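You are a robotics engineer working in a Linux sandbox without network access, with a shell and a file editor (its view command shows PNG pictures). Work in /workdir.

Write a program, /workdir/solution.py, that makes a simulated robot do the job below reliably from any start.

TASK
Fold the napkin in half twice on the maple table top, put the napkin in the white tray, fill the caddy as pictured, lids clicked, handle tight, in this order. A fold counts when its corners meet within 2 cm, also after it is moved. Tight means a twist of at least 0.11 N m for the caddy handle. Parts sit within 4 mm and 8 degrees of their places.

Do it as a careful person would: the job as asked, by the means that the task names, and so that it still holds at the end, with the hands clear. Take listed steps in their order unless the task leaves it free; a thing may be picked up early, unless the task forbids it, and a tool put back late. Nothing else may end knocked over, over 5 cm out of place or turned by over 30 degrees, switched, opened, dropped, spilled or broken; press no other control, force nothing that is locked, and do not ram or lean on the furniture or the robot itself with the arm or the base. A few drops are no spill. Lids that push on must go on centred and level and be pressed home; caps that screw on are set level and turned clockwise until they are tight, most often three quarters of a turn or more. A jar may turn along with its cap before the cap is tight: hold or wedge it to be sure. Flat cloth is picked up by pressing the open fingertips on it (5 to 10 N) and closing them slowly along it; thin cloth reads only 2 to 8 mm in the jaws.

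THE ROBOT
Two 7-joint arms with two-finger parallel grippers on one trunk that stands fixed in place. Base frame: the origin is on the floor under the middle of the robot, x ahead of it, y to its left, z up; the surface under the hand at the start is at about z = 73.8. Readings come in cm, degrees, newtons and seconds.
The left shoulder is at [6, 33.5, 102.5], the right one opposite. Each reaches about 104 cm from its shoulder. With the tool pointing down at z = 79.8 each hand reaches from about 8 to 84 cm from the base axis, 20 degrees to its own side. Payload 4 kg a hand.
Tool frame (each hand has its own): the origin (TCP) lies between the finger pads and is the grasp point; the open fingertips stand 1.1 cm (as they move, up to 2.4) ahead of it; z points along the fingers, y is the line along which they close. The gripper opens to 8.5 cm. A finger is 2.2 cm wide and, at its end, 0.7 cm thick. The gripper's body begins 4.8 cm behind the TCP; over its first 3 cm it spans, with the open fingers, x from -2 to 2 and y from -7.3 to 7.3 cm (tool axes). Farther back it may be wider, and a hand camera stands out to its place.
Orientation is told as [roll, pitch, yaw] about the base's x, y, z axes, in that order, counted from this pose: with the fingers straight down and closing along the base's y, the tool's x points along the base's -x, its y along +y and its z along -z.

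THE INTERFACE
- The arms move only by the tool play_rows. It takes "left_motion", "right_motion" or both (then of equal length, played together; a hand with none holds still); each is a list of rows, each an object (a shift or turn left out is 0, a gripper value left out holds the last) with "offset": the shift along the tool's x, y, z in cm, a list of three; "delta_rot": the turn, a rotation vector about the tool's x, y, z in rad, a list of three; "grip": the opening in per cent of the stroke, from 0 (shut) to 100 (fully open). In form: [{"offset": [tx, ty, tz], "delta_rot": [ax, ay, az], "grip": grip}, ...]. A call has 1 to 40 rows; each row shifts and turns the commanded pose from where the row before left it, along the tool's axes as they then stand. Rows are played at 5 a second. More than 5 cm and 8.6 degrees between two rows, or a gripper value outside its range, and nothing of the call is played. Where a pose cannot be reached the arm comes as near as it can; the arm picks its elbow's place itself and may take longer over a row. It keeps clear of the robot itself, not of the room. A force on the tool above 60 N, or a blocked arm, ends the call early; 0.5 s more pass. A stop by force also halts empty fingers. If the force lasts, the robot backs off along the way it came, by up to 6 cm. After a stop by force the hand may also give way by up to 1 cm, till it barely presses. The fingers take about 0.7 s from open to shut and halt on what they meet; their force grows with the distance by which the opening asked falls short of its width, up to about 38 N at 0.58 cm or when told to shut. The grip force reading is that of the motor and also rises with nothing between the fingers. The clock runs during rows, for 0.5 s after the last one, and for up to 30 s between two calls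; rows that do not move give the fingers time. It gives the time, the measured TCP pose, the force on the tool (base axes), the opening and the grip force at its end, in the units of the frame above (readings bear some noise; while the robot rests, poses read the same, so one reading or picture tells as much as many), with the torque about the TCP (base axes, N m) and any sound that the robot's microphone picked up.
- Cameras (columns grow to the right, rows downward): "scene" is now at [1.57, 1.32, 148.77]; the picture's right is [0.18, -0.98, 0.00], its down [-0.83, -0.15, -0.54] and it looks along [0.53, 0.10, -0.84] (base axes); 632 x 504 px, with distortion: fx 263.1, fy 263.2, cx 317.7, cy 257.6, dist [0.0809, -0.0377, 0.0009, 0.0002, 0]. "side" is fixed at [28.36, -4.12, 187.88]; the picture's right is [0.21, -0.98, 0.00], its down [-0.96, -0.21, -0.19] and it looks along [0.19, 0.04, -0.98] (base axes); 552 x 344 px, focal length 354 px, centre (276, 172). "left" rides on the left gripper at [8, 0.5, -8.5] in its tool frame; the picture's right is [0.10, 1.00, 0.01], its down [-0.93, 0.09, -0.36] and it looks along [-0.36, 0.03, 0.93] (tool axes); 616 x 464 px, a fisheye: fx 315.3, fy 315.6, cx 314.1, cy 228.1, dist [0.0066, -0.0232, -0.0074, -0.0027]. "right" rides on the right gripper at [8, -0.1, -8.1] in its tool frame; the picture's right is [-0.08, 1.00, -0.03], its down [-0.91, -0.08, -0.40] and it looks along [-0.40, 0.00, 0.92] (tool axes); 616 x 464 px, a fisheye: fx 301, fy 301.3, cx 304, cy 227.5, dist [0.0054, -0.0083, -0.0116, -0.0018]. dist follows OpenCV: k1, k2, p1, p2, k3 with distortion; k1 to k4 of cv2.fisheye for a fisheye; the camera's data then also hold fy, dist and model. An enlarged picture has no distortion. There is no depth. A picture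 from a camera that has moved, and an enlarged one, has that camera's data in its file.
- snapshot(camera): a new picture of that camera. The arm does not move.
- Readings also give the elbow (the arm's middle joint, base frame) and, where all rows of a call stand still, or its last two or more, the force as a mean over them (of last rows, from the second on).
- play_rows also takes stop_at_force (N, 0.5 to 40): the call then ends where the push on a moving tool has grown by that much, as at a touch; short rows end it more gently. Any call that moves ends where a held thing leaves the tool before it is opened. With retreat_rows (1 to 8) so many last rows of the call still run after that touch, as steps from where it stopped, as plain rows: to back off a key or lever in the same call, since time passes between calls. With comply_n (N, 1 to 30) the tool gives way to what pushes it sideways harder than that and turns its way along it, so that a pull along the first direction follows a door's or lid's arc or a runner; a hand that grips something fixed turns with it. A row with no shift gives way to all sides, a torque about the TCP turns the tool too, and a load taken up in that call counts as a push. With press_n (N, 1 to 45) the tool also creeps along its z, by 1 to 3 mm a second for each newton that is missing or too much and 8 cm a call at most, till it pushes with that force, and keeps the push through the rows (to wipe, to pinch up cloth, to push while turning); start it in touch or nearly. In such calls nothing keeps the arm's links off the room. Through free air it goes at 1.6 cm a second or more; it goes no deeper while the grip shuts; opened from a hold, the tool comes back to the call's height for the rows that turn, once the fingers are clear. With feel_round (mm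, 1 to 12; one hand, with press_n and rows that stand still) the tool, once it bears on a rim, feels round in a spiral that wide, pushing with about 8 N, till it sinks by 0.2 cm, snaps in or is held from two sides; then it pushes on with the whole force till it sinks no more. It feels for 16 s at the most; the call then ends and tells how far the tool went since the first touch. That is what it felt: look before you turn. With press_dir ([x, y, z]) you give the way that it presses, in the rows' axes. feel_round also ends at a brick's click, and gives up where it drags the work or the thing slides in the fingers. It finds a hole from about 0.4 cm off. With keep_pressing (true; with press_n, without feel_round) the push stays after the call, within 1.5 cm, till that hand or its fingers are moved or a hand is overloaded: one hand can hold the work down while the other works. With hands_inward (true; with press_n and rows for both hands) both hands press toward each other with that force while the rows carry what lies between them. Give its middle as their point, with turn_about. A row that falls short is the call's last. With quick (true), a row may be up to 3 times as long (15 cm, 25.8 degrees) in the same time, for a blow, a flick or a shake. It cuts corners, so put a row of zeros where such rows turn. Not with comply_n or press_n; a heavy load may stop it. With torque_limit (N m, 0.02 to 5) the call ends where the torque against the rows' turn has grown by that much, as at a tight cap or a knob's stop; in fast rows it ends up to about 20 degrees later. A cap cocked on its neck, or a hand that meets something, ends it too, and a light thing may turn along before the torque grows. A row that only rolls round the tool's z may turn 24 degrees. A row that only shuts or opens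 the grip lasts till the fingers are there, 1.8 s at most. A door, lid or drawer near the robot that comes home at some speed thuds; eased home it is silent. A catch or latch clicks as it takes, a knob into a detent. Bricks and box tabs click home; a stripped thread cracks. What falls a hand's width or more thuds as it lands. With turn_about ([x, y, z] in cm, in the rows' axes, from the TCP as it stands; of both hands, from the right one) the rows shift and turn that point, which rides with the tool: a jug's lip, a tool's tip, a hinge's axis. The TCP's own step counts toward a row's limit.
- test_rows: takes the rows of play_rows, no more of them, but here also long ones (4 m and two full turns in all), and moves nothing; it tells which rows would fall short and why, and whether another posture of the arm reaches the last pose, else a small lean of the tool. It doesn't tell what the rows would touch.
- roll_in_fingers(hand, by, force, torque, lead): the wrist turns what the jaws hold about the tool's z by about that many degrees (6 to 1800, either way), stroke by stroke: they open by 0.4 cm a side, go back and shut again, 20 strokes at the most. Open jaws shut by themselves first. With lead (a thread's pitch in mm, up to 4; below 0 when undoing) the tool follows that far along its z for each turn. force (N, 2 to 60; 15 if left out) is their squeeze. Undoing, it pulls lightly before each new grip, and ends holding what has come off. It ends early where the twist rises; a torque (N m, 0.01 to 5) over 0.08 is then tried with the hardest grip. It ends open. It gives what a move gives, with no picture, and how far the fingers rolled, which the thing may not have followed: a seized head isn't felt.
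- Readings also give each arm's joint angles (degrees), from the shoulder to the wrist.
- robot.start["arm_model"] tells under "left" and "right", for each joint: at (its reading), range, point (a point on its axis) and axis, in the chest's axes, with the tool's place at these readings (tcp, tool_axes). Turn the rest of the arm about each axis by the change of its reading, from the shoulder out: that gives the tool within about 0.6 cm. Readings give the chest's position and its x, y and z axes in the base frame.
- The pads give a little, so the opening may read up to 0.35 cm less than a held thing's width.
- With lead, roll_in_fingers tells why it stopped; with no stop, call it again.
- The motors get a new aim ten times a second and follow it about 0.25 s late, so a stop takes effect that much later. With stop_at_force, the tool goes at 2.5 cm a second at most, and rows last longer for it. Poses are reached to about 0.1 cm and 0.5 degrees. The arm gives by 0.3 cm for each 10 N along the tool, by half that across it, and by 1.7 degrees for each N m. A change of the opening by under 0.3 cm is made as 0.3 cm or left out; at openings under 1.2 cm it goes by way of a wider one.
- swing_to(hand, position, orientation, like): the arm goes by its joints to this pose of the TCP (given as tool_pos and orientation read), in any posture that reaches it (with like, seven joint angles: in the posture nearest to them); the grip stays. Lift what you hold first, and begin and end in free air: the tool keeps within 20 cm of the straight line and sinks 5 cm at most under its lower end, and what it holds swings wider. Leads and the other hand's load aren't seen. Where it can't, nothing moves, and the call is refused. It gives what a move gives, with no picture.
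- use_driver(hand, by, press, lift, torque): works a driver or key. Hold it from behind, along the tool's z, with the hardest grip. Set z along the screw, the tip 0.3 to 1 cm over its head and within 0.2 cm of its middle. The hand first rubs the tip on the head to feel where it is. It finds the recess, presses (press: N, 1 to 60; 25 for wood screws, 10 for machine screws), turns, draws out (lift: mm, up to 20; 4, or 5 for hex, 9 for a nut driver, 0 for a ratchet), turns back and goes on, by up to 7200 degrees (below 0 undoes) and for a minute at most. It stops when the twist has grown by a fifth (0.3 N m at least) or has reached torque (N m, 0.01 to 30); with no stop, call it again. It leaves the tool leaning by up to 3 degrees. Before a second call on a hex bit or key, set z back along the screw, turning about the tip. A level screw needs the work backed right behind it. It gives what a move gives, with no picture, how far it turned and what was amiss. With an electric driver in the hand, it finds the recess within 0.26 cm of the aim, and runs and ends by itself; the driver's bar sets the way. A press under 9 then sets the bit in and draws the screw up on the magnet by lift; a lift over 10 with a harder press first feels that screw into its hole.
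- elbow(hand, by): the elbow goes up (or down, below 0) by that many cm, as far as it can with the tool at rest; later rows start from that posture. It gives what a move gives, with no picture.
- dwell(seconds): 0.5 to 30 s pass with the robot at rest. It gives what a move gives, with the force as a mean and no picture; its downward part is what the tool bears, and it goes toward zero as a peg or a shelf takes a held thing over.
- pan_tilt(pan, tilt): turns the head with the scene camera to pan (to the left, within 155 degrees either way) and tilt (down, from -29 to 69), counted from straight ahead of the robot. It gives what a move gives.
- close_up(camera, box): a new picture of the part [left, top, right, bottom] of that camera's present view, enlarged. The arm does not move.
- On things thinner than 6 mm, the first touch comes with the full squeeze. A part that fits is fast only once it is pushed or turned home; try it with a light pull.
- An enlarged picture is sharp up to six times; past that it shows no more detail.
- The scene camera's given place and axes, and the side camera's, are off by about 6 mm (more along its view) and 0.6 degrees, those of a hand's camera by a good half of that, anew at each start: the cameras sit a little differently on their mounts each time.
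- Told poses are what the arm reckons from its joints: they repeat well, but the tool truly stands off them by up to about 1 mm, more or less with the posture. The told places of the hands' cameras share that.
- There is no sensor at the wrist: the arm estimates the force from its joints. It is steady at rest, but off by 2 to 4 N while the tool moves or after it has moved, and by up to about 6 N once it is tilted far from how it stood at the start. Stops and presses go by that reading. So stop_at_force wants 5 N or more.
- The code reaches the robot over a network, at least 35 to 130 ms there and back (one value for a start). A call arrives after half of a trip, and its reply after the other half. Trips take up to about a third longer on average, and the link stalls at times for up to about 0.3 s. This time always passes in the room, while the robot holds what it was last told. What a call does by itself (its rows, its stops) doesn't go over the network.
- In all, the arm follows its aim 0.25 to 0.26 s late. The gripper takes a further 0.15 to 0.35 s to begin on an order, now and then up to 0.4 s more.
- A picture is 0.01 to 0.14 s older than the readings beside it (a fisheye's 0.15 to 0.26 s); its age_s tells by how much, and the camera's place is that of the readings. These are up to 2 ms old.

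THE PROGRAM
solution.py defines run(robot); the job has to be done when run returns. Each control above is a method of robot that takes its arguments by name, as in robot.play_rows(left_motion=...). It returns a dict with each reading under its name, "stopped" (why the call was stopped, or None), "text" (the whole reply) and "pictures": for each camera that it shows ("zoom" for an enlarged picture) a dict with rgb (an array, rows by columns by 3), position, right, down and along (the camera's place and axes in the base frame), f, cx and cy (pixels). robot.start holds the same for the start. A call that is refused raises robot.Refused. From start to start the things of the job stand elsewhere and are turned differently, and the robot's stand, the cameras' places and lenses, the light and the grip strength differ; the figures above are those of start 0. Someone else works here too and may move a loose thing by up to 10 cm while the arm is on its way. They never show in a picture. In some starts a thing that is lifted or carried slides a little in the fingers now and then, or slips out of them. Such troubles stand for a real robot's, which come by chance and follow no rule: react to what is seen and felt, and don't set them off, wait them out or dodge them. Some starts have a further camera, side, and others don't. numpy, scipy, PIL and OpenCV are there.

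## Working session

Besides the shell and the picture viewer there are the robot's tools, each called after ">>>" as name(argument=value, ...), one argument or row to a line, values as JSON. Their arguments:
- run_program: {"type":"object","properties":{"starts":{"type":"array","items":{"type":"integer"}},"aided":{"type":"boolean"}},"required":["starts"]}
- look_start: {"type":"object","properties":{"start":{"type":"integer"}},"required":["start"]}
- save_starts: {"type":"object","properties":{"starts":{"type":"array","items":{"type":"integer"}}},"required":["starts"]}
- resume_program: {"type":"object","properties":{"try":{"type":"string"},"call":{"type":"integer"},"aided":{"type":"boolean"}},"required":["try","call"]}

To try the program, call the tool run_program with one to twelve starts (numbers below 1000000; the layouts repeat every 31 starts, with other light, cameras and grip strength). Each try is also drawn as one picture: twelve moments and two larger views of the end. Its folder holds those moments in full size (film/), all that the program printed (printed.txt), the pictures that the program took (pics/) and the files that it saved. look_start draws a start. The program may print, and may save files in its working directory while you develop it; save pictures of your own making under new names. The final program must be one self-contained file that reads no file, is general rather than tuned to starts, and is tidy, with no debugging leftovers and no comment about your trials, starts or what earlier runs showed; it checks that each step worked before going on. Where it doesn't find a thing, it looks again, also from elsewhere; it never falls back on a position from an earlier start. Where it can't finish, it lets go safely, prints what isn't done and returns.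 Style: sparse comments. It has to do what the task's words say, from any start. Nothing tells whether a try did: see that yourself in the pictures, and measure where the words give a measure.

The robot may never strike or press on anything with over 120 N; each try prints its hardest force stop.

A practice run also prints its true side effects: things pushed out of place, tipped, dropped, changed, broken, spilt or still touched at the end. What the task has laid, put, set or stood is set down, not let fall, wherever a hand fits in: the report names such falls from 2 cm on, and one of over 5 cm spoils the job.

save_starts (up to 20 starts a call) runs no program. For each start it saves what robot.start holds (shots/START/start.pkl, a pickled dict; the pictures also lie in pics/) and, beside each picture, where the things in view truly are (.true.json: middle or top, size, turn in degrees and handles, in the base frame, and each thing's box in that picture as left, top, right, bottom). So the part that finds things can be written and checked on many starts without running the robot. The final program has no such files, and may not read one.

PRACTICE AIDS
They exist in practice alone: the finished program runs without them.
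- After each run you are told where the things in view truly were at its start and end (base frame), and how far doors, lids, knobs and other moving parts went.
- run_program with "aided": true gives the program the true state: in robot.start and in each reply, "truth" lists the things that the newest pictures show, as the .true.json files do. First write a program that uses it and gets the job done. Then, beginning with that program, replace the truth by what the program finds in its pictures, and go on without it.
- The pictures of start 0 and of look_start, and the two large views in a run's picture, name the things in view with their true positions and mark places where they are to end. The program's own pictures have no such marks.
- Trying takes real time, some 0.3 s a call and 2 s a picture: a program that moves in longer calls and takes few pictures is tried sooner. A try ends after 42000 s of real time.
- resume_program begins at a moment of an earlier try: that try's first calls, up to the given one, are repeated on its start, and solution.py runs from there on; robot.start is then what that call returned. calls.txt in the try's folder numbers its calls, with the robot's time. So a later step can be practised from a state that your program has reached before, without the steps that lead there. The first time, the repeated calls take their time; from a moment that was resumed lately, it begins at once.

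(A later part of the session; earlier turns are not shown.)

```bash
cd /workdir && tail -c +26001 src/i_napkin.py; cat src/j_main.py
```

```text
or _ in range(12):
            costs = {name: self.effort(name) for name in self.strays()}
            log('strays', {title(n): round(c) for n, c in costs.items()}) if costs else 0  # DEV
            if not costs or min(costs.values()) > 70:
                break
            try:
                self.picker.persist(self.put_aside, min(costs, key=costs.get), tries=2)
            except Trouble:
                self.picker.recover()
                return False
        log('parts', len(self.site.parts), len(self.hidden)) if len(self.site.parts) < 9 else 0  # DEV
        return not self.strays() and (len(self.site.parts) == 2 * len(WELLS) + 1 or len(self.hidden) < 8)

    def is_free(self, spots):
        site = self.site
        by_rim = site.in_tray(spots, 0.) & ~site.in_tray(spots, -5.)
        return (site.room_at(spots, ['napkin']) > 0.8) & ~by_rim & (site.table.local(spots)[:, 0] > 2.4)

    def tips(self):
        """Pinches across the cloth's outermost points, the thinnest being worth the most."""
        cloth, tips = self.site.cloth, []
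        spots = cloth.footprint()[::5]
        free = spots[self.is_free(spots)]
        for end in free[np.unique(np.argmax(free @ way(np.arange(0, 360, 15)), axis=0))] if len(free) else []:
            xy = free[np.linalg.norm(free - end, axis=1) < 5.5].mean(0)
            area = 5 * cloth.cell ** 2 * np.sum(np.linalg.norm(spots - end, axis=1) < 6)
            if all(norm(xy - other.pinch.xy) > 1 for other in tips):
                tips.append(Hold(35 - area, Pinch(xy, heading(end - xy) + 90, 5.4, 14, False), heading(xy - end)))
        return tips

    def hem_holds(self):
        border = self.site.cloth.border
        plainness = ndimage.minimum_filter1d(border.plainness, 3, mode='wrap')
        return [Hold(30 * plain - 5, Pinch(xy + 0.85 * way(yaw + 90), yaw, 5.6, 14, False), yaw + 90)
                for xy, yaw, plain in zip(border.xy, border.yaw, plainness) if plain > 0.55]

    def corner_hold(self, corner, edge):
        """A pinch on one of a corner's hems, far enough from the corner to leave that uncreased."""
        border, toward = self.site.cloth.border, corner.yaw + 90 * edge
        xy = corner.xy + 3.6 * way(toward) + 0.85 * way(corner.yaw + 90 * (1 - edge))
        plainness = border.plainness[np.linalg.norm(border.xy - xy - 0.5 * way(toward), axis=1).argmin()]
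        return Hold(20 + 60 * plainness, Pinch(xy, toward, 4.7, 14, True), corner.yaw + 45)

    def ply_holds(self):
        """Light pinches well inside the cloth, which take its upper ply alone and so undo a fold."""
        spots = self.site.cloth.inner_spots()
        return [Hold(150 if self.folds else -100, Pinch(spots[np.argmax(spots @ way(yaw))], yaw + 45, 4.5, 7, False), yaw + 180)
                for yaw in self.site.table.yaw + np.array([135, -135])]

    def holds(self, holder):
        """Where to pinch next: best at a corner next to the one that is held, else at the cloth's trailing end.

        The crease between two hands only falls open again if the next hold does not swing it upright.
        """
        site, holds = self.site, self.tips() + self.hem_holds() + self.ply_holds()
        for corner, edge in itertools.product(site.cloth.corners, (0, 1)):
            hold = self.corner_hold(corner, edge)
            if holder:
                apart = norm(holder.tip - at(corner.xy, site.table.z))
                askew = abs(wrap(heading(holder.tip[:2] - corner.xy) - corner.yaw - 90 * (1 - edge)))
                gain = np.interp(apart, [16, 24, 30, 33, 35], [0, 50, 90, 90, 0]) * np.interp(askew, [20, 45], [1, 0])
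                hold = hold._replace(worth=hold.worth + gain)
            holds.append(hold)
        spots = np.array([hold.pinch.xy for hold in holds])
        flaws = sum(40 * (np.linalg.norm(spots - miss, axis=1) < 2.5) for miss in self.misses) + 300 * ~self.is_free(spots)
        if holder:
            apart = np.linalg.norm(spots - holder.tip[:2], axis=1)
            too_near = (apart < 17) | ((holder.tip[:2] - spots) @ site.table.inward < 4)
            flaws = flaws + 2.5 * site.table.local(spots)[:, 0] + np.abs(apart - 27) + 400 * too_near
            swing = np.degrees(np.arccos((holder.tip[:2] - spots) @ site.table.leftward * holder.side / apart))
            flaws += self.is_draped * np.interp(swing, [60, 72], [0, 100])
        return sorted((hold._replace(worth=hold.worth - flaw) for hold, flaw in zip(holds, flaws)), key=lambda hold: -hold.worth)

    def plan(self, left, right):
        return self.draper.plan(dict(zip(self.site.bot.arms, (left, right))), self.site.table.spot(8, self.lane()))

    def note(self, plan):
        for arm, pinch in plan.pinches.items():
            self.at_corner[arm], self.drapes[arm] = pinch.anchored, 0

    def take_corner(self):
        """Pinch the napkin with a free hand; false if it offers no hold."""
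        site, draper, goal = self.site, self.draper, self.site.table.spot(8, self.lane())
        holder, self.misses = next(iter(draper.held), None), []
        for harder in (0, 3, 3, 4):
            options = []
            for hold, arm in itertools.product(self.holds(holder), [holder.other] if holder else site.bot.arms):
                if all(-hold.worth < option[0] for option in options):
                    facing = site.table.yaw + np.clip(wrap(hold.inward + 90 * arm.side - site.table.yaw), -90, 90)
                    plan = draper.plan({arm: hold.pinch._replace(force=hold.pinch.force + harder)}, goal, site.table.yaw - facing)
                    options.append((plan.cost - hold.worth, arm, plan, facing))
            cost, arm, plan, facing = min(options, key=lambda option: option[0], default=[np.inf] * 4)
            if cost > 250:
                break
            log('take', round(cost), plan.pinches[arm][2:])  # DEV
            if holder and not self.misses:
                draper.carry(dict(xy=draper.station.xy + 2.5 * unit(plan.pinches[arm].xy - draper.station.xy)))
            try:
                draper.pinch(plan, facing)
                self.note(plan)
                return True
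            except Missed:
                self.misses.append(plan.pinches[arm].xy)
                self.glance() if holder else self.look()
        return False

    def take_hem(self):
        """Pinch two neighbouring corners at once, where they lie free."""
        if self.site.cloth.near_corners():
            first, second = self.site.cloth.near_corners()
            pinches = [self.corner_hold(first, 1).pinch, self.corner_hold(second, 0).pinch]
            plan = min(self.plan(*pinches), self.plan(*pinches[::-1]), key=lambda plan: plan.cost)
            if plan.cost < 120 and self.is_free(np.array([pinch.xy for pinch in pinches])).all():
                with contextlib.suppress(Missed):
                    self.draper.pinch(plan)
                    self.note(plan)
        return bool(self.draper.held)

    def draw_in(self, side, depth, height):
        """Pull the napkin along the lane until all of it, or a corner for the free hand, is on the table."""
        table, held = self.site.table, self.draper.held
        for _ in range(7):
            self.glance()
            tail = table.local(self.site.cloth.spots)[:, 0].min()
            if tail > 0.8 or len(held) == 1 and self.holds(*held)[0].worth > 60:
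                break
            depth += (2 if len(held) == 2 else 3.5) - tail
            depth, height = min(depth, 31), height + max(0, depth - 31) / 0.7
            self.draper.carry(dict(xy=table.spot(depth, side), height=height), speed=1.5)

    def trail(self, first, last):
        """Let the napkin hang from one hand and draw it over the table's edge along the lane."""
        table, lane = self.site.table, self.lane()
        channel = table.spot(0, lane + first)[0] - STAND_FRONT
        self.is_draped = False
        self.draper.hang(lane + first, 44, -np.clip(channel - 2, 4, 8))
        self.draper.carry(dict(height=34), dict(xy=table.spot(4, lane + first), height=24),
                          dict(xy=table.spot(14, lane + (first + last) / 2), height=14),
                          dict(xy=table.spot(30, lane + last), height=9, pitch=-10))
        self.draw_in(lane + last, 30, 9)

    def drape(self, widest, depth):
        """Let the napkin hang taut between both hands and lay it out along the lane, unless it is bunched up."""
        draper, lane = self.draper, self.lane()
        draper.hang(lane - 14 + np.clip(draper.station.span, 20, 28) / 2, 33, 8)
        draper.stretch(widest)
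        if draper.station.span < 21:
            draper.let_go([min(draper.held, key=self.at_corner.get)])
            return
        excess = max(0, draper.station.span - NAPKIN)
        depth, height = depth - 0.3 * excess, 4.5 + 0.8 * excess
        draper.carry(dict(xy=self.site.table.spot(-5, lane)))
        draper.drag_in(lane, depth, height)
        self.is_draped, self.drapes = True, {arm: count + 1 for arm, count in self.drapes.items()}
        self.draw_in(lane, depth, height)

    def shift_aside(self):
        """Lay the napkin out lengthwise, off the parts that it hides or crowds."""
        site, table, lane = self.site, self.site.table, self.lane()
        avoid = np.vstack([self.hidden] + [site.parts[name].xy for name in self.strays()] * 100)

        def covers(sides):
            start, end = table.spot(4, lane + sides[0]), table.spot(33, lane + sides[1])
            return np.sum(np.abs((avoid - start) @ perp(unit(end - start))) < 9)

        if self.take_corner():
            self.trail(*min(itertools.product((0, -9, 9), (11, 0, -10)), key=covers))
            self.draper.lay_down()

    def open_hem(self):
        """The near corners of the draped napkin; none if an edge is turned over, which shortens the hem."""
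        cloth = self.site.cloth
        pair = cloth.near_corners() if len(self.draper.held) == 2 and cloth.area > 0.6 * NAPKIN ** 2 else ()
        return pair if pair and norm(pair[0].xy - pair[1].xy) > WHOLE_HEM else ()

    def free_one_hand(self):
        """Keep a hold at a corner, or one that leaves the other hand a good hold; but the cloth twists up in an old one."""
        draper = self.draper
        weaker = min(draper.held, key=lambda arm: self.holds(arm)[0].worth + 40 * self.at_corner[arm]
                     + np.interp(self.drapes[arm], [1, 2, 3], [0, 15, -500]))
        if draper.station.span > NAPKIN:
            draper.carry(dict(span=NAPKIN - 2, height=draper.station.height - 0.4 * (draper.station.span - NAPKIN)))
        draper.let_go([weaker])

    def open_up(self):
        """Pass the napkin from hand to hand until it lies open; true if both hands took it up together."""
        draper = self.draper
        together = not self.folds and self.take_hem()
        if not together:
            self.take_corner()
        self.folds = 0
        for turns_left in range(7, -1, -1):
            if len(draper.held) == 2:
                with contextlib.suppress(Slipped):
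                    self.drape(*((NAPKIN, 29.8) if together else (41, 25)))
            if len(draper.held) == 1:
                self.trail(*next(iter(draper.held)).side * np.array([-4, 7]))
            if not draper.held or not turns_left or self.open_hem():
                break
            together = False
            if len(draper.held) == 2:
                self.free_one_hand()
            if not self.take_corner():
                break
        return together and bool(self.open_hem())

    def free_length(self):
        """How much cloth lies between the hands and the near hem; None unless both hold it squarely by their corners."""
        table, station = self.site.table, self.draper.station
        lengths = np.array([(station.xy - corner.xy) @ table.inward for corner in self.open_hem()])
        log('lengths', lengths, 'span %.1f' % station.span, 'side', np.array([(c.xy - station.xy) @ table.leftward for c in self.open_hem()]))  # DEV
        return lengths.mean() if station.span > WHOLE_HEM and np.abs(lengths - FREE_LENGTH).max() < 0.9 else None

    def place_for(self, kind, arms):
        """Where along the table's edge one of these hands best takes overhanging corners."""
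        table, lane = self.site.table, self.lane()
        places = [kind(self.draper, arm, table.spot(-OVERHANG, lane + arm.side * side), table.yaw + arm.side * SKEW)
                  for arm in arms for side in range(4, 29, 2)]
        costs = [place.cost() + 0.3 * abs(table.local(place.corner)[1] - lane) for place in places]
        log('places', lane, np.round(costs))  # DEV
        return places[np.argmin(costs)]

    def packet(self):
        """The folded napkin, if its corners meet. Plies that do not meet make it larger than it should be."""
        packet = self.site.cloth.packet(self.site.table.yaw)
        excess = packet.length - NAPKIN / max(1, self.folds)
        if self.folds and -1.2 < excess < 1.6 and 15 < packet.depth < 17.6 and packet.area > 0.92 * packet.length * packet.depth:
            return packet
        return None

    def turn_back(self, side, depth):
        """Draw the napkin in this far and carry its hem back to the table's edge; gives how far in the fold then lies."""
        draper, table = self.draper, self.site.table
        draper.hang(side, 33)
        draper.drag_in(side, depth)
        self.glance()
        corners(self.site, 'half')  # DEV
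        depths, sides = table.local(self.site.cloth.spots).T
        sides = np.clip(sides[np.abs(depths - 3) < 2] - side, -17, 17)
        side += np.clip((sides.min(initial=0) + sides.max(initial=0)) / 2, -1, 1)
        draper.carry(*(dict(xy=table.spot(inward, side), height=height, pitch=-10) for inward, height in BACK_ARCH), speed=1.5)
        self.glance()
        corners(self.site, 'down')  # DEV
        depths, sides = table.local(self.site.cloth.spots).T
        log('fold at', np.array([depths[np.abs(sides - side - k) < 1].max(initial=0) for k in range(-10, 11, 5)]))  # DEV
        return np.median([depths[np.abs(sides - side - offset) < 1].max(initial=0) for offset in range(-10, 11, 5)])

    def fold_once(self, length):
        """Fold the napkin so that both hems hang over the table's edge alike, and try again while they would not."""
        table, depth = self.site.table, length - 3
        self.place = self.place_for(Turner, self.site.bot.arms)
        side = table.local(self.place.corner + NAPKIN / 2 * self.place.frame[0])[1]
        for _ in range(3):
            amiss = self.turn_back(side, depth) - FOLD_DEPTH
            if abs(amiss) < 0.6 or P.get('once', 1):
                break
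            depth -= np.clip(1.5 * amiss, -1.5, 1.5)
        self.draper.drop_hem()
        self.folds = 1
        corners(self.site, 'opened')  # DEV
        self.slide_strip(np.array([table.spot(-5.3, side + end * NAPKIN / 2) for end in (1, -1)]))

    def slide_strip(self, hem):
        """Bring the once folded napkin to where one end overhangs, pressing nearer to the end that has farther to go."""
        table, side = self.site.table, self.place.arm.side
        corner, far = hem[::side]
        yaw = heading(hem[0] - hem[1]) - 90
        spin = wrap(table.yaw + side * SKEW - yaw)
        amiss = np.array([0, NAPKIN * np.sin(np.radians(SKEW))]) - OVERHANG - table.local(hem[::side])[:, 0]
        offset = (far - corner) * (1 + abs(amiss[1]) / np.abs(amiss).sum()) / 3 + 9 * way(yaw)
        goal = corner + (amiss[0] + 0.15 * np.sign(amiss[0])) * table.inward + spun(offset, spin)
        self.draper.slide(corner + offset, yaw + 90, [(goal, spin)])

    def fold_again(self, strip):
        table, arm = self.site.table, self.place.arm
        corner, target = strip.hem[::arm.side]
        if -0.45 < table.local(corner)[0] + OVERHANG < 0.35 and abs(wrap(strip.yaw - table.yaw) - arm.side * SKEW) < 3:
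            Turner(self.draper, arm, corner, strip.yaw).turn_over(target)
            self.folds, self.corners_toward = 2, strip.yaw - 135 * arm.side
        else:
            self.slide_strip(strip.hem)

    def into_tray(self, square):
        """Slide the napkin's corners over the table's edge, turned so that they lie on the left, and tow it from there."""
        site, table, arm = self.site, self.site.table, self.site.bot.left
        site.look_at_tray()
        middle = square.hem.mean(0) + 8 * way(square.yaw)
        toward = self.corners_toward + wrap(square.yaw + 45 - self.corners_toward, 90)
        spin = wrap(table.yaw + SKEW + 135 - toward)
        if site.in_tray(middle, -4.):
            self.draper.slide(middle, square.yaw, [(site.tray.xy, wrap(site.tray.yaw - square.yaw, 90))])
        elif site.in_tray(middle, 4.):
            self.folds = 0
        elif abs(spin) > 12 or abs(table.local(square.hem[0])[0] + OVERHANG + 0.1) > 0.5:
            place = self.place_for(Tower, [arm])
            halfway = [(table.spot(10, self.lane()), spin / 2)] * int(abs(spin) > 45)
            self.draper.slide(middle, square.yaw, [*halfway, (place.corner + (8, 8.4) @ place.frame, spin)])
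            self.corners_toward = toward + spin
        else:
            Tower(self.draper, arm, square.hem[0], square.yaw).tow()

    def look(self):
        site = self.site
        if self.folds:
            site.park()
            site.look_at_cloth(site.table.spot(12, self.lane()), 32)
            site.look_at_cloth(site.cloth.spots.mean(0), 17)
        else:
            site.survey()
        self.hidden = self.hidden[site.cloth.read(site.cloth.mask, self.hidden) > 0.5]
        snapshot(self.site); p = self.site.cloth.packet(self.site.table.yaw)  # DEV
        log('packet', self.site.table.local(p.hem).round(1).tolist(), np.round(p[2:], 2)) if self.folds else 0  # DEV

    def glance(self):
        self.site.look_at_cloth(self.site.table.spot(17, self.lane()))
        snapshot(self.site)  # DEV

    def start_over(self):
        if not self.clear_lane():
            self.shift_aside()
        elif length := self.open_up() and self.free_length():
            self.fold_once(length)
        elif self.draper.held:
            self.draper.lay_down()

    def put_back(self):
        """After a mishap: lay down what is still held."""
        draper = self.draper
        if len(draper.held) == 2:
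            draper.let_go([min(draper.held, key=lambda arm: arm.tip[2])])
        with contextlib.suppress(Slipped):
            if draper.held and (draper.station.height > 8 or self.site.table.local(draper.station.xy)[0] < 12):
                self.trail(0, 0)
            if draper.held:
                draper.lay_down()

    def is_done(self):
        return bool(self.folds == 2 and self.packet()) and self.site.in_tray(self.site.cloth.spots, 0.).mean() > 0.97

    def fold_away(self):
        """Take the napkin on step by step, each time from how it is seen to lie."""
        for _ in range(30):
            packet = self.packet()
            try:
                if packet:
                    (self.fold_again if self.folds == 1 else self.into_tray)(packet)
                else:
                    self.start_over()
            except Trouble as trouble:
                print(f'{trouble}; looking again')
                self.put_back()
            self.look()
            if self.is_done():
                return
            if SPY.over(): break  # DEV
        raise Trouble('the napkin does not lie folded in the tray')


def give_up(site):
    """Bring down whatever the hands still hold, and let go of it."""
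    for arm in site.bot.arms:
        with contextlib.suppress(Trouble):
            if arm.gap > 0.08 and arm.reading('gripper_force') > 10:
                arm.move(at(arm.pos, min(arm.pos[2], site.level(2.5))), speed=0.5, stop_at_force=6)
                arm.grip(arm.gap + 1.5)
                arm.move(arm.within_reach(arm.pos + 8 * UP, arm.axes), speed=2)


def run(robot):
    site = Site(Bot(robot))
    to_do = ['fold the napkin twice and put it in the tray', 'fill the caddy']
    try:
        site.explore()
        site.feel_table()
        site.calibrate()
        picker = Picker(site)
        Folder(picker).fold_away()
        del to_do[0]
        Assembly(picker).build()
        print('The napkin lies folded in the tray and the caddy is filled.')
    except Exception as trouble:
        print(f'Stopped: {trouble}. Not done: {"; ".join(to_do)}.')
        give_up(site)
    with contextlib.suppress(Trouble):
        site.park()
```

```bash
cd /workdir && cat src/a_geom.py src/b_robot.py src/h_cloth.py
```

```text
"""Fold the napkin twice, lay it in the tray, then assemble the sprinkle caddy."""
import collections
import contextlib
import copy
import functools
import itertools
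import re

import cv2
import numpy as np
from scipy import ndimage, optimize
from scipy.spatial.transform import Rotation

UP = np.array([0., 0., 1.])
TOOL_DOWN = np.diag([-1., 1., -1.])


class Trouble(Exception):
    """A step did not work out."""


def norm(v):
    return float(np.linalg.norm(v))


def unit(v):
    return np.asarray(v, float) / max(norm(v), 1e-9)


def wrap(angle, period=360.):
    return (angle + period / 2) % period - period / 2


def heading(v):
    return float(np.degrees(np.arctan2(v[1], v[0])))


def way(angle):
    return np.array([np.cos(np.radians(angle)), np.sin(np.radians(angle))])


def spun(offset, yaw):
    return offset[0] * way(yaw) + offset[1] * way(yaw + 90)


def perp(v):
    return np.array([-v[1], v[0]])


def at(xy, z):
    return np.array([xy[0], xy[1], z], float)


def turn(axis, angle):
    return Rotation.from_rotvec(unit(axis) * np.radians(angle)).as_matrix()


def rotvec(R):
    return Rotation.from_matrix(R).as_rotvec()


def angle_between(Ra, Rb):
    return float(np.degrees(norm(rotvec(Ra.T @ Rb))))


def tool(yaw, lean=(0., 0.)):
    """Tool axes: turned by yaw, then the fingers swung from straight down toward lean (degrees)."""
    swing = Rotation.from_rotvec(np.radians(lean) @ [[0, -1, 0], [1, 0, 0]])
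    return (swing * Rotation.from_rotvec(np.multiply.outer(np.radians(yaw), UP))).as_matrix() @ TOOL_DOWN


def yaw_and_lean(R):
    lean = unit(R[:2, 2]) * np.degrees(np.arccos(np.clip(-R[2, 2], -1, 1)))
    upright = turn([lean[1], -lean[0], 0.], -norm(lean)) @ R
    return heading(-upright[:, 0]), lean


def tip_reach(gap):
    """How far the fingertips stand ahead of the TCP at this opening."""
    return float(np.interp(gap, [0, 2.1, 3.2, 4.2, 5.3, 6.4, 8.5], [2.35, 2.34, 2.28, 2.18, 1.98, 1.71, 1.05]))


class View:
    """A picture with its camera model."""

    def __init__(self, picture):
        self.rgb = np.ascontiguousarray(picture['rgb'])
        self.eye = np.array(picture['position'], float)
        u, _, vt = np.linalg.svd(np.array([picture['right'], picture['down'], picture['along']], float))
        self.axes = u @ vt
        self.focal = np.array([picture['f'], picture.get('fy', picture['f'])], float)
        self.centre = np.array([picture['cx'], picture['cy']], float) - 0.5
        self.model = picture.get('model')
        self.dist = picture.get('dist')
        self.size = np.array(self.rgb.shape[1::-1])
        self.white = self.wood = 0j

    def remounted(self, error, frame):
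        """The same picture from a camera shifted (cm) and turned (degrees) along the rows of frame."""
        view = copy.copy(self)
        view.eye = self.eye + error[:3] @ frame
        view.axes = self.axes @ Rotation.from_rotvec(np.radians(error[3:]) @ frame).as_matrix().T
        return view

    def _bend(self, theta):
        return theta * (1 + sum(k * theta ** (2 * i + 2) for i, k in enumerate(self.dist)))

    def project(self, points):
        c = (np.asarray(points, float) - self.eye) @ self.axes.T
        if self.model == 'fisheye':
            r = np.maximum(np.hypot(c[..., 0], c[..., 1]), 1e-9)
            theta = np.arctan2(r, c[..., 2])
            xy = c[..., :2] * (np.where(theta < 1.05, self._bend(theta), 9.) / r)[..., None]
        else:
            xy = c[..., :2] / np.maximum(c[..., 2:], 1e-3)
            if self.dist is not None:
                k1, k2, p1, p2, k3 = self.dist
                x, y = xy[..., 0], xy[..., 1]
                r2 = np.minimum(x * x + y * y, 2.4)
                gain = 1 + k1 * r2 + k2 * r2 ** 2 + k3 * r2 ** 3
                xy = np.stack([x * gain + 2 * p1 * x * y + p2 * (r2 + 2 * x * x),
                               y * gain + p1 * (r2 + 2 * y * y) + 2 * p2 * x * y], -1)
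        return xy * self.focal + self.centre

    def rays(self, pixels):
        xy = (np.asarray(pixels, float) - self.centre) / self.focal
        if self.model == 'fisheye':
            r = np.maximum(np.linalg.norm(xy, axis=-1, keepdims=True), 1e-9)
            table = np.linspace(0, 1.15, 300)
            xy = xy / r * np.tan(np.interp(r, self._bend(table), table))
        elif self.dist is not None:
            xy = cv2.undistortPoints(xy.reshape(-1, 1, 2), np.eye(3), np.array(self.dist, float)).reshape(xy.shape)
        d = np.concatenate([xy, np.ones_like(xy[..., :1])], -1) @ self.axes
        return d / np.linalg.norm(d, axis=-1, keepdims=True)

    def on_plane(self, pixels, z):
        d = self.rays(pixels)
        return self.eye[:2] + d[..., :2] * (z - self.eye[2]) / np.minimum(d[..., 2:], -1e-3)

    def sees(self, points, margin=0):
        px = self.project(points)
        return np.all((px >= margin) & (px <= self.size - 1 - margin), axis=-1)

    def sample(self, points):
        """The picture's values at an array of points; zero outside the picture."""
        px = np.clip(self.project(points), -9, 9999).astype(np.float32)
        flat = px.ndim == 2
        px = px[None] if flat else px
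        values = cv2.remap(self.rgb, px[..., 0], px[..., 1], cv2.INTER_LINEAR)
        return values[0] if flat else values


class Plan:
    """A square raster of the table seen from above: columns run along x, rows along y."""

    def __init__(self, middle, half, cell):
        self.cell = cell
        self.n = int(round(2 * half / cell)) + 1
        self.origin = np.asarray(middle, float)[:2] - half
        steps = np.arange(self.n) * cell
        self.xy = np.stack(np.meshgrid(steps, steps), -1) + self.origin

    def points(self, z):
        return np.dstack([self.xy, np.broadcast_to(z, self.xy.shape[:2])])

    def to_xy(self, cells):
        return np.asarray(cells, float) * self.cell + self.origin

    def to_cells(self, xy):
        return (np.asarray(xy, float)[..., :2] - self.origin) / self.cell

    def read(self, raster, xy, outside=0.):
        cells = self.to_cells(xy)
        flat = cells.reshape(-1, 2)
        values = ndimage.map_coordinates(np.asarray(raster, np.float32), flat.T[::-1], order=1, cval=outside)
        return values.reshape(cells.shape[:-1])

    def disc(self, radius):
        k = 2 * max(1, int(round(radius / self.cell))) + 1
        return cv2.getStructuringElement(cv2.MORPH_ELLIPSE, (k, k))


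STROKE = 8.5
UPPER_ARM, FOREARM, WRIST = 42.1, 31.5, 30.95
STRETCH = 72.


class Arm:
    """Readings and kinematics of one arm."""

    def __init__(self, bot, name, model):
        self.bot, self.name = bot, name
        self.side = 1 if name == 'left' else -1
        pivots = np.array(model['point']) + bot.state['chest position']
        self.shoulder = at(pivots[0], pivots[1][2])

    def reading(self, key):
        return np.array(self.bot.state[f'{self.name}_{key}'], float)

    pos = property(lambda self: self.reading('tool_pos'))
    joints = property(lambda self: self.reading('joint angles'))
    force = property(lambda self: self.reading('force'))
    gap = property(lambda self: float(self.reading('finger_gap')))
    tip = property(lambda self: self.pos + self.axes[:, 2] * tip_reach(self.gap))
    other = property(lambda self: self.bot.right if self.side > 0 else self.bot.left)

    @property
    def axes(self):
        return Rotation.from_euler('xyz', self.reading('orientation'), degrees=True).as_matrix() @ TOOL_DOWN

    def stretch(self, pos, R):
        return norm(pos - WRIST * R[:, 2] - self.shoulder)

    def bearing(self, pos, R=TOOL_DOWN):
        return heading(at(pos, 0) - WRIST * R[:, 2] - self.shoulder)

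    def roll_of(self, pos, R):
        """The wrist's roll at a pose, roughly; its stops lie near +-175 degrees."""
        return wrap(yaw_and_lean(R)[0] - self.bearing(pos, R) - self.side * 174)

    def strain(self, pos, axes, yaws):
        """How awkward each of many poses is for the arm."""
        wrists = pos - WRIST * axes[..., 2] - self.shoulder
        stretch = np.linalg.norm(wrists, axis=-1)
        bearing = np.arctan2(wrists[..., 1], wrists[..., 0])
        roll = np.abs(wrap(yaws - np.degrees(bearing) - self.side * 174))
        crook = np.arccos(np.clip((stretch ** 2 + FOREARM ** 2 - UPPER_ARM ** 2) / (2 * stretch * FOREARM), -1, 1))
        slope = np.arcsin(wrists[..., 2] / stretch) - crook
        forearm = np.stack([np.cos(slope) * np.cos(bearing), np.cos(slope) * np.sin(bearing), np.sin(slope)], -1)
        bend = np.degrees(np.arccos(np.clip((forearm * axes[..., 2]).sum(-1), -1, 1)))
        return (5 * np.maximum(0, stretch - 70) + 60 * np.maximum(0, stretch - STRETCH)
                + 6 * np.maximum(0, 32 - stretch) + 60 * np.maximum(0, 26 - stretch)
                + 2 * np.maximum(0, roll - 130) + 0.03 * roll + 6 * np.maximum(0, bend - 108))

    def within_reach(self, pos, R):
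        """The nearest pose on the same level that the arm reaches."""
        wrist = pos - WRIST * R[:, 2] - self.shoulder
        far = norm(wrist[:2])
        return pos - at(unit(wrist[:2]) * max(0., far - np.sqrt(STRETCH ** 2 - wrist[2] ** 2)), 0)

    def path(self, pos, R=None, start=None, speed=4.5, rows=None):
        """Poses on a straight line, the wrist rolling the way round that its stops allow."""
        p0, R0 = start or (self.pos, self.axes)
        pos, R = np.asarray(pos, float), R0 if R is None else R
        (yaw0, lean0), (yaw1, lean1) = yaw_and_lean(R0), yaw_and_lean(R)
        roll0 = self.roll_of(p0, R0)
        if angle_between(R0, self.axes) < 20:
            roll0 += 360 * round((-self.side * self.joints[6] - roll0) / 360)
        swung = wrap(self.bearing(pos, R) - self.bearing(p0, R0))
        sweep = wrap(yaw1 - yaw0)
        roll1 = roll0 + sweep - swung
        if abs(roll1) > 180 and abs(sweep) > 2:
            sweep -= 360 * np.sign(roll1)
        swing = norm(lean1 - lean0)
        least = int(np.ceil(max(1, norm(pos - p0) / speed, np.hypot(abs(sweep) + 0.4 * swing, swing) / 8)))
        n = max(least, rows or 0)
        return [(p0 + (pos - p0) * s, tool(yaw0 + sweep * s, lean0 + (lean1 - lean0) * s))
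                for s in np.arange(1, n + 1) / n]

    def rows(self, poses, gaps=None):
        p0, R0 = self.pos, self.axes
        rows = []
        for i, (p, R) in enumerate(poses):
            rows.append({'offset': (R0.T @ (p - p0)).tolist(), 'delta_rot': rotvec(R0.T @ R).tolist()})
            if gaps is not None:
                rows[-1]['grip'] = float(np.clip(100 * np.broadcast_to(gaps, len(poses))[i] / STROKE, 0, 100))
            p0, R0 = p, R
        return rows

    def play(self, rows, **options):
        return self.bot.play({self: rows}, **options)

    def move(self, pos, R=None, gap=None, speed=4.5, settle=0, **options):
        poses = self.path(pos, R, speed=speed)
        return self.play(self.rows(poses + poses[-1:] * settle, gap), **options)

    def shift(self, by, **options):
        return self.move(self.pos + by, **options)

    def grip(self, gap):
        return self.play([{'grip': float(np.clip(100 * gap / STROKE, 0, 100))}])

    def raise_elbow(self):
        if abs(self.joints[2]) > 12:
            with contextlib.suppress(Trouble):
                self.bot.call('elbow', hand=self.name, by=25)

    def swing(self, pos, R):
        """Go to a pose by the joints, into the posture with the elbow up."""
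        angles = Rotation.from_matrix(R @ TOOL_DOWN).as_euler('xyz', degrees=True)
        posture = [-self.side * self.bearing(pos, R), 30, 0, 70, 0, 80, -self.side * self.roll_of(pos, R)]
        self.bot.call('swing_to', hand=self.name, position=pos.tolist(), orientation=angles.tolist(), like=posture)


class Bot:
    """The robot's controls with its latest readings."""

    def __init__(self, robot):
        self.robot = robot
        self.state = dict(robot.start)
        self.left, self.right = self.arms = [Arm(self, n, robot.start['arm_model'][n]) for n in ('left', 'right')]
        self.views = {name: View(p) for name, p in robot.start['pictures'].items()}
        self.mounts = {a.name: (a.axes.T @ (self.views[a.name].eye - a.pos), self.views[a.name].axes @ a.axes)
                       for a in self.arms}
        self.errors = {camera: np.zeros(6) for camera in self.views}
        self.whites = {camera: 0j for camera in self.views}
        self.wood = 0j
        self.clicks = 0

    def call(self, control, **arguments):
        try:
            reply = getattr(self.robot, control)(**arguments)
        except self.robot.Refused as refusal:
            raise Trouble(f'the robot refused a move: {refusal}') from refusal
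        self.state.update(reply)
        self.clicks += bool(re.search(r'heard.*(snap|click)', reply.get('text') or ''))
        return reply

    def play(self, motions, **options):
        """Play rows of one or both arms; gives why they were stopped, or None."""
        count = max(len(rows) for rows in motions.values())
        for first in range(0, count, 40):
            parts = {f'{arm.name}_motion': (rows + [{}] * (count - len(rows)))[first:first + 40]
                     for arm, rows in motions.items()}
            stopped = self.call('play_rows', **parts, **options)['stopped']
            if stopped:
                return stopped
        return None

    def move_both(self, goals, speed=4.5, gap=None, **options):
        n = max(len(arm.path(*goal, speed=speed)) for arm, goal in goals.items())
        return self.play({arm: arm.rows(arm.path(*goal, rows=n), gap) for arm, goal in goals.items()}, **options)

    def wait(self, seconds):
        self.call('dwell', seconds=seconds)

    def look(self, camera):
        self.views[camera] = View(self.call('snapshot', camera=camera)['pictures'][camera])
        return self.corrected(camera, self.views[camera])

    def corrected(self, camera, view):
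        view = view.remounted(self.errors[camera], self.lens(camera).axes)
        view.white, view.wood = self.whites[camera], self.wood
        return view

    def lens(self, camera):
        """The camera's present geometry as told, without taking a picture."""
        view = copy.copy(self.views[camera])
        if camera in self.mounts:
            arm = getattr(self, camera)
            view.eye, view.axes = arm.pos + arm.axes @ self.mounts[camera][0], self.mounts[camera][1] @ arm.axes.T
        return view

    def enlarge(self, camera, middle, share):
        size = self.views[camera].size
        half = size * share / 2
        middle = np.clip(middle, half, size - half)
        box = [int(round(v)) for v in (*(middle - half), *(middle + half))]
        return self.corrected(camera, View(self.call('close_up', camera=camera, box=box)['pictures']['zoom']))

    def zoom(self, camera, point, radius):
        lens = self.lens(camera)
        offset = np.asarray(point) - lens.eye
        depth = norm(offset) if camera in self.mounts else (offset @ lens.axes[2]) ** 2 / norm(offset)
        share = np.clip(2 * lens.focal[0] * np.arctan(radius / depth) / lens.size[1], 1 / 6, 0.9)
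        return self.enlarge(camera, lens.project(point), share)

    def panorama(self):
        whole, share = self.look('scene'), 0.27
        middles = np.array(list(itertools.product((-1.5, -0.5, 0.5, 1.5), (0.5, -0.5)))) * 0.88 * share * whole.size
        return stitch(whole, [self.enlarge('scene', whole.centre + middle, share) for middle in middles])


NAPKIN, CHECK, HEM = 32., 1.165, 0.855

Corner = collections.namedtuple('Corner', 'xy yaw score plain')
Packet = collections.namedtuple('Packet', 'hem yaw length depth area')
Border = collections.namedtuple('Border', 'xy yaw plainness')


def standard(values):
    values = values - values.mean(-1, keepdims=True)
    return values / (np.linalg.norm(values, axis=-1, keepdims=True) + 1e-9)


class Cloth(Photo):
    """The checked napkin as a picture shows it."""

    def __init__(self, site, view, middle, half):
        self.table = table = site.table
        self.eye = view.eye
        self.view = view  # DEV
        super().__init__(view, middle, half, site.level(0.2), 0.15)
        self.blue = -self.tint.real - self.tint.imag
        open_top = table.in_view(view, self.xy, table.z, 5) & ~self.covered(view, table.z, site.posts(['napkin', 'tray']))
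        open_top &= self.rgb.max(2) > 25
        checks = open_top & (self.blue > 0.2) & (hue_gap(self.tint, 'blue') < 35)
        checks = self.reshaped(self.reshaped(checks, cv2.MORPH_OPEN, 0.15), cv2.MORPH_CLOSE, 1.1)
        near = ndimage.distance_transform_edt(~self.largest(checks)) * self.cell
        bare = ~self.covered(view, table.z, site.posts(['napkin'])) & ~site.in_tray(self.xy, 0.)
        bare &= (table.local(self.xy)[..., 0] > -0.3) | (self.rgb.max(2) > 0.75 * np.median(self.rgb.max(2)[near < 1]))
        pale = table.woodiness(self.tint) < 0.5
        self.mask = self.largest(self.reshaped(open_top & pale & (near <= 1.9 * bare), cv2.MORPH_OPEN, 0.3))
        self.spots = self.xy[self.mask]
        self.area = len(self.spots) * self.cell ** 2

    def reshaped(self, mask, operation, radius):
        return cv2.morphologyEx(mask.astype(np.uint8), operation, self.disc(radius)) > 0

    @staticmethod
    def largest(mask):
        labels, count = ndimage.label(mask)
        return labels == 1 + np.argmax(np.bincount(labels.ravel(), minlength=2)[1:])

    def covered(self, view, z, posts):
        """The cells that these posts hide."""
        mask = np.zeros((self.n, self.n), np.uint8)
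        for *xy, radius, top in posts:
            ends = self.to_cells([xy, view.eye[:2] + (xy - view.eye[:2]) * (view.eye[2] - z) / (view.eye[2] - z - top)])
            cv2.line(mask, *np.round(ends).astype(int).tolist(), 1, int(2 * radius / self.cell) + 2)
        return mask > 0

    def pick(self, raster, places):
        cells = (places - complex(*self.origin)) / self.cell + (0.5 + 0.5j)
        return raster[cells.imag.astype(int).clip(0, self.n - 1), cells.real.astype(int).clip(0, self.n - 1)]

    def corners(self):
        """The napkin's own corners that lie flat and free. Their edges run along yaw and yaw + 90 degrees."""
        steps = HEM + (np.arange(-2, 9) + 0.5) * CHECK / 3
        patch = np.add.outer(steps, 1j * steps).ravel()
        patch = patch[np.abs(patch) < 4.3]
        around = np.r_[steps - 0.5j, 1j * steps - 0.5]
        first, second = ((-1) ** ((part(patch) - HEM) // CHECK) for part in (np.real, np.imag))
        patterns = standard(np.array([first + second, first - second]))
        share = self.mean(self.mask, 2.5)
        rim = self.reshaped(self.mask, cv2.MORPH_DILATE, 0.7) & (share > 0.14) & (share < 0.33)
        places, yaws = self.xy[rim] @ [1, 1j], np.arange(0, 360, 4)
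        scores = np.zeros((self.n, self.n))
        kinds = np.zeros((self.n, self.n), int)
        trials = []
        for spin in np.exp(1j * np.radians(yaws)):
            inner, outer = (np.add.outer(places, offsets * spin) for offsets in (patch, around))
            shape = self.pick(self.mask, inner).mean(1) ** 2 * (1 - self.pick(self.mask, outer).mean(1))
            trials += list(np.abs(patterns @ standard(self.pick(self.blue, inner)).T) * shape)
        scores[rim], kinds[rim] = np.max(trials, 0), np.argmax(trials, 0)
        return [Corner(xy, yaws[kinds[cell] // 2], score, kinds[cell] % 2 == 0)
                for xy, cell, score in self.peaks(scores, 0.7, 4, 3.) if self.table.local(xy)[0] > -2.5]

    def near_corners(self):
        """The two corners of a whole hem that lies stretched out nearest to the robot, or none."""
        pairs = [(a, b) for a, b in itertools.permutations(self.corners, 2)
                 if a.plain != b.plain and 22 < norm(a.xy - b.xy) < NAPKIN + 1.5
                 and abs(wrap(heading(b.xy - a.xy) - a.yaw)) < 30 and abs(wrap(heading(a.xy - b.xy) - b.yaw - 90)) < 30]
        return min(pairs, key=lambda pair: self.table.local(pair[0].xy + pair[1].xy)[0], default=())

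    def footprint(self):
        """The spots that are cloth even if the heap stands up and hides the table behind it."""
        sight = self.spots - self.eye[:2]
        return self.spots[self.read(self.mask, self.spots + 2.2 * sight / (self.eye[2] - self.table.z)) > 0.5]

    def border(self):
        """Points a centimetre apart, anticlockwise round the cloth, and how plainly each lies on a flat, straight hem."""
        line = max(cv2.findContours(self.mask.astype(np.uint8), cv2.RETR_EXTERNAL, cv2.CHAIN_APPROX_NONE)[0], key=len)
        line = ndimage.gaussian_filter1d(self.to_xy(line[::-1, 0]), 2, axis=0, mode='wrap') @ [1, 1j]
        walked = np.cumsum(np.abs(line - np.roll(line, 1)))
        line = np.interp(np.arange(1, walked[-1]), walked, line)
        chords = np.roll(line, -3) - np.roll(line, 3)
        window = np.add.outer(np.arange(-7.5, 8), 1j * np.arange(1, 9)).ravel() * CHECK / 4
        blue = standard(self.pick(self.blue, line[:, None] + np.outer(chords / np.abs(chords), window)))
        waves = [np.abs(blue @ np.exp(1j * np.pi * part(window) / CHECK)) for part in (np.real, np.imag)]
        plainness = 2 * np.min(waves, 0) / np.sqrt(len(window)) * np.interp(np.abs(chords), [5.5, 5.85], [0, 1])
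        return Border(np.c_[line.real, line.imag], np.degrees(np.angle(chords)), plainness)

    def inner_spots(self):
        depth = ndimage.distance_transform_edt(self.mask) * self.cell
        return self.xy[depth >= min(6., 0.9 * depth.max())]

    def packet(self, facing):
        """The folded cloth as a rectangle that faces about this way. The hem is its near side, from left to right."""
        yaw = facing + wrap(cv2.minAreaRect(self.spots.astype(np.float32))[2] - facing, 90)
        ahead, aside = (self.spots @ way(yaw + np.array([0, 90]))).T
        hem = []
        for side in (1, -1):
            near = ahead[side * aside > (side * aside).max() - 4].min()
            hem.append(spun((near, side * (side * aside[ahead < near + 4]).max()), yaw))
        depths = [np.ptp(ahead[np.abs(aside - middle) < 1]) for middle in np.percentile(aside, [15, 30, 50, 70, 85])]
        return Packet(np.array(hem), heading(hem[0] - hem[1]) - 90, norm(hem[0] - hem[1]), np.median(depths), self.area)

    def posts(self):
        """The heap as upright cylinders, highest in its middle."""
        depth = (ndimage.distance_transform_edt(self.mask) * self.cell)[::8, ::8]
        keep = (depth > 0.5) & ((depth < 2) | (np.indices(depth.shape) % 2 == 0).all(0))
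        return [(*xy, min(d, 2.), min(1 + d, 4.5)) for xy, d in zip(self.xy[::8, ::8][keep], depth[keep])]
```

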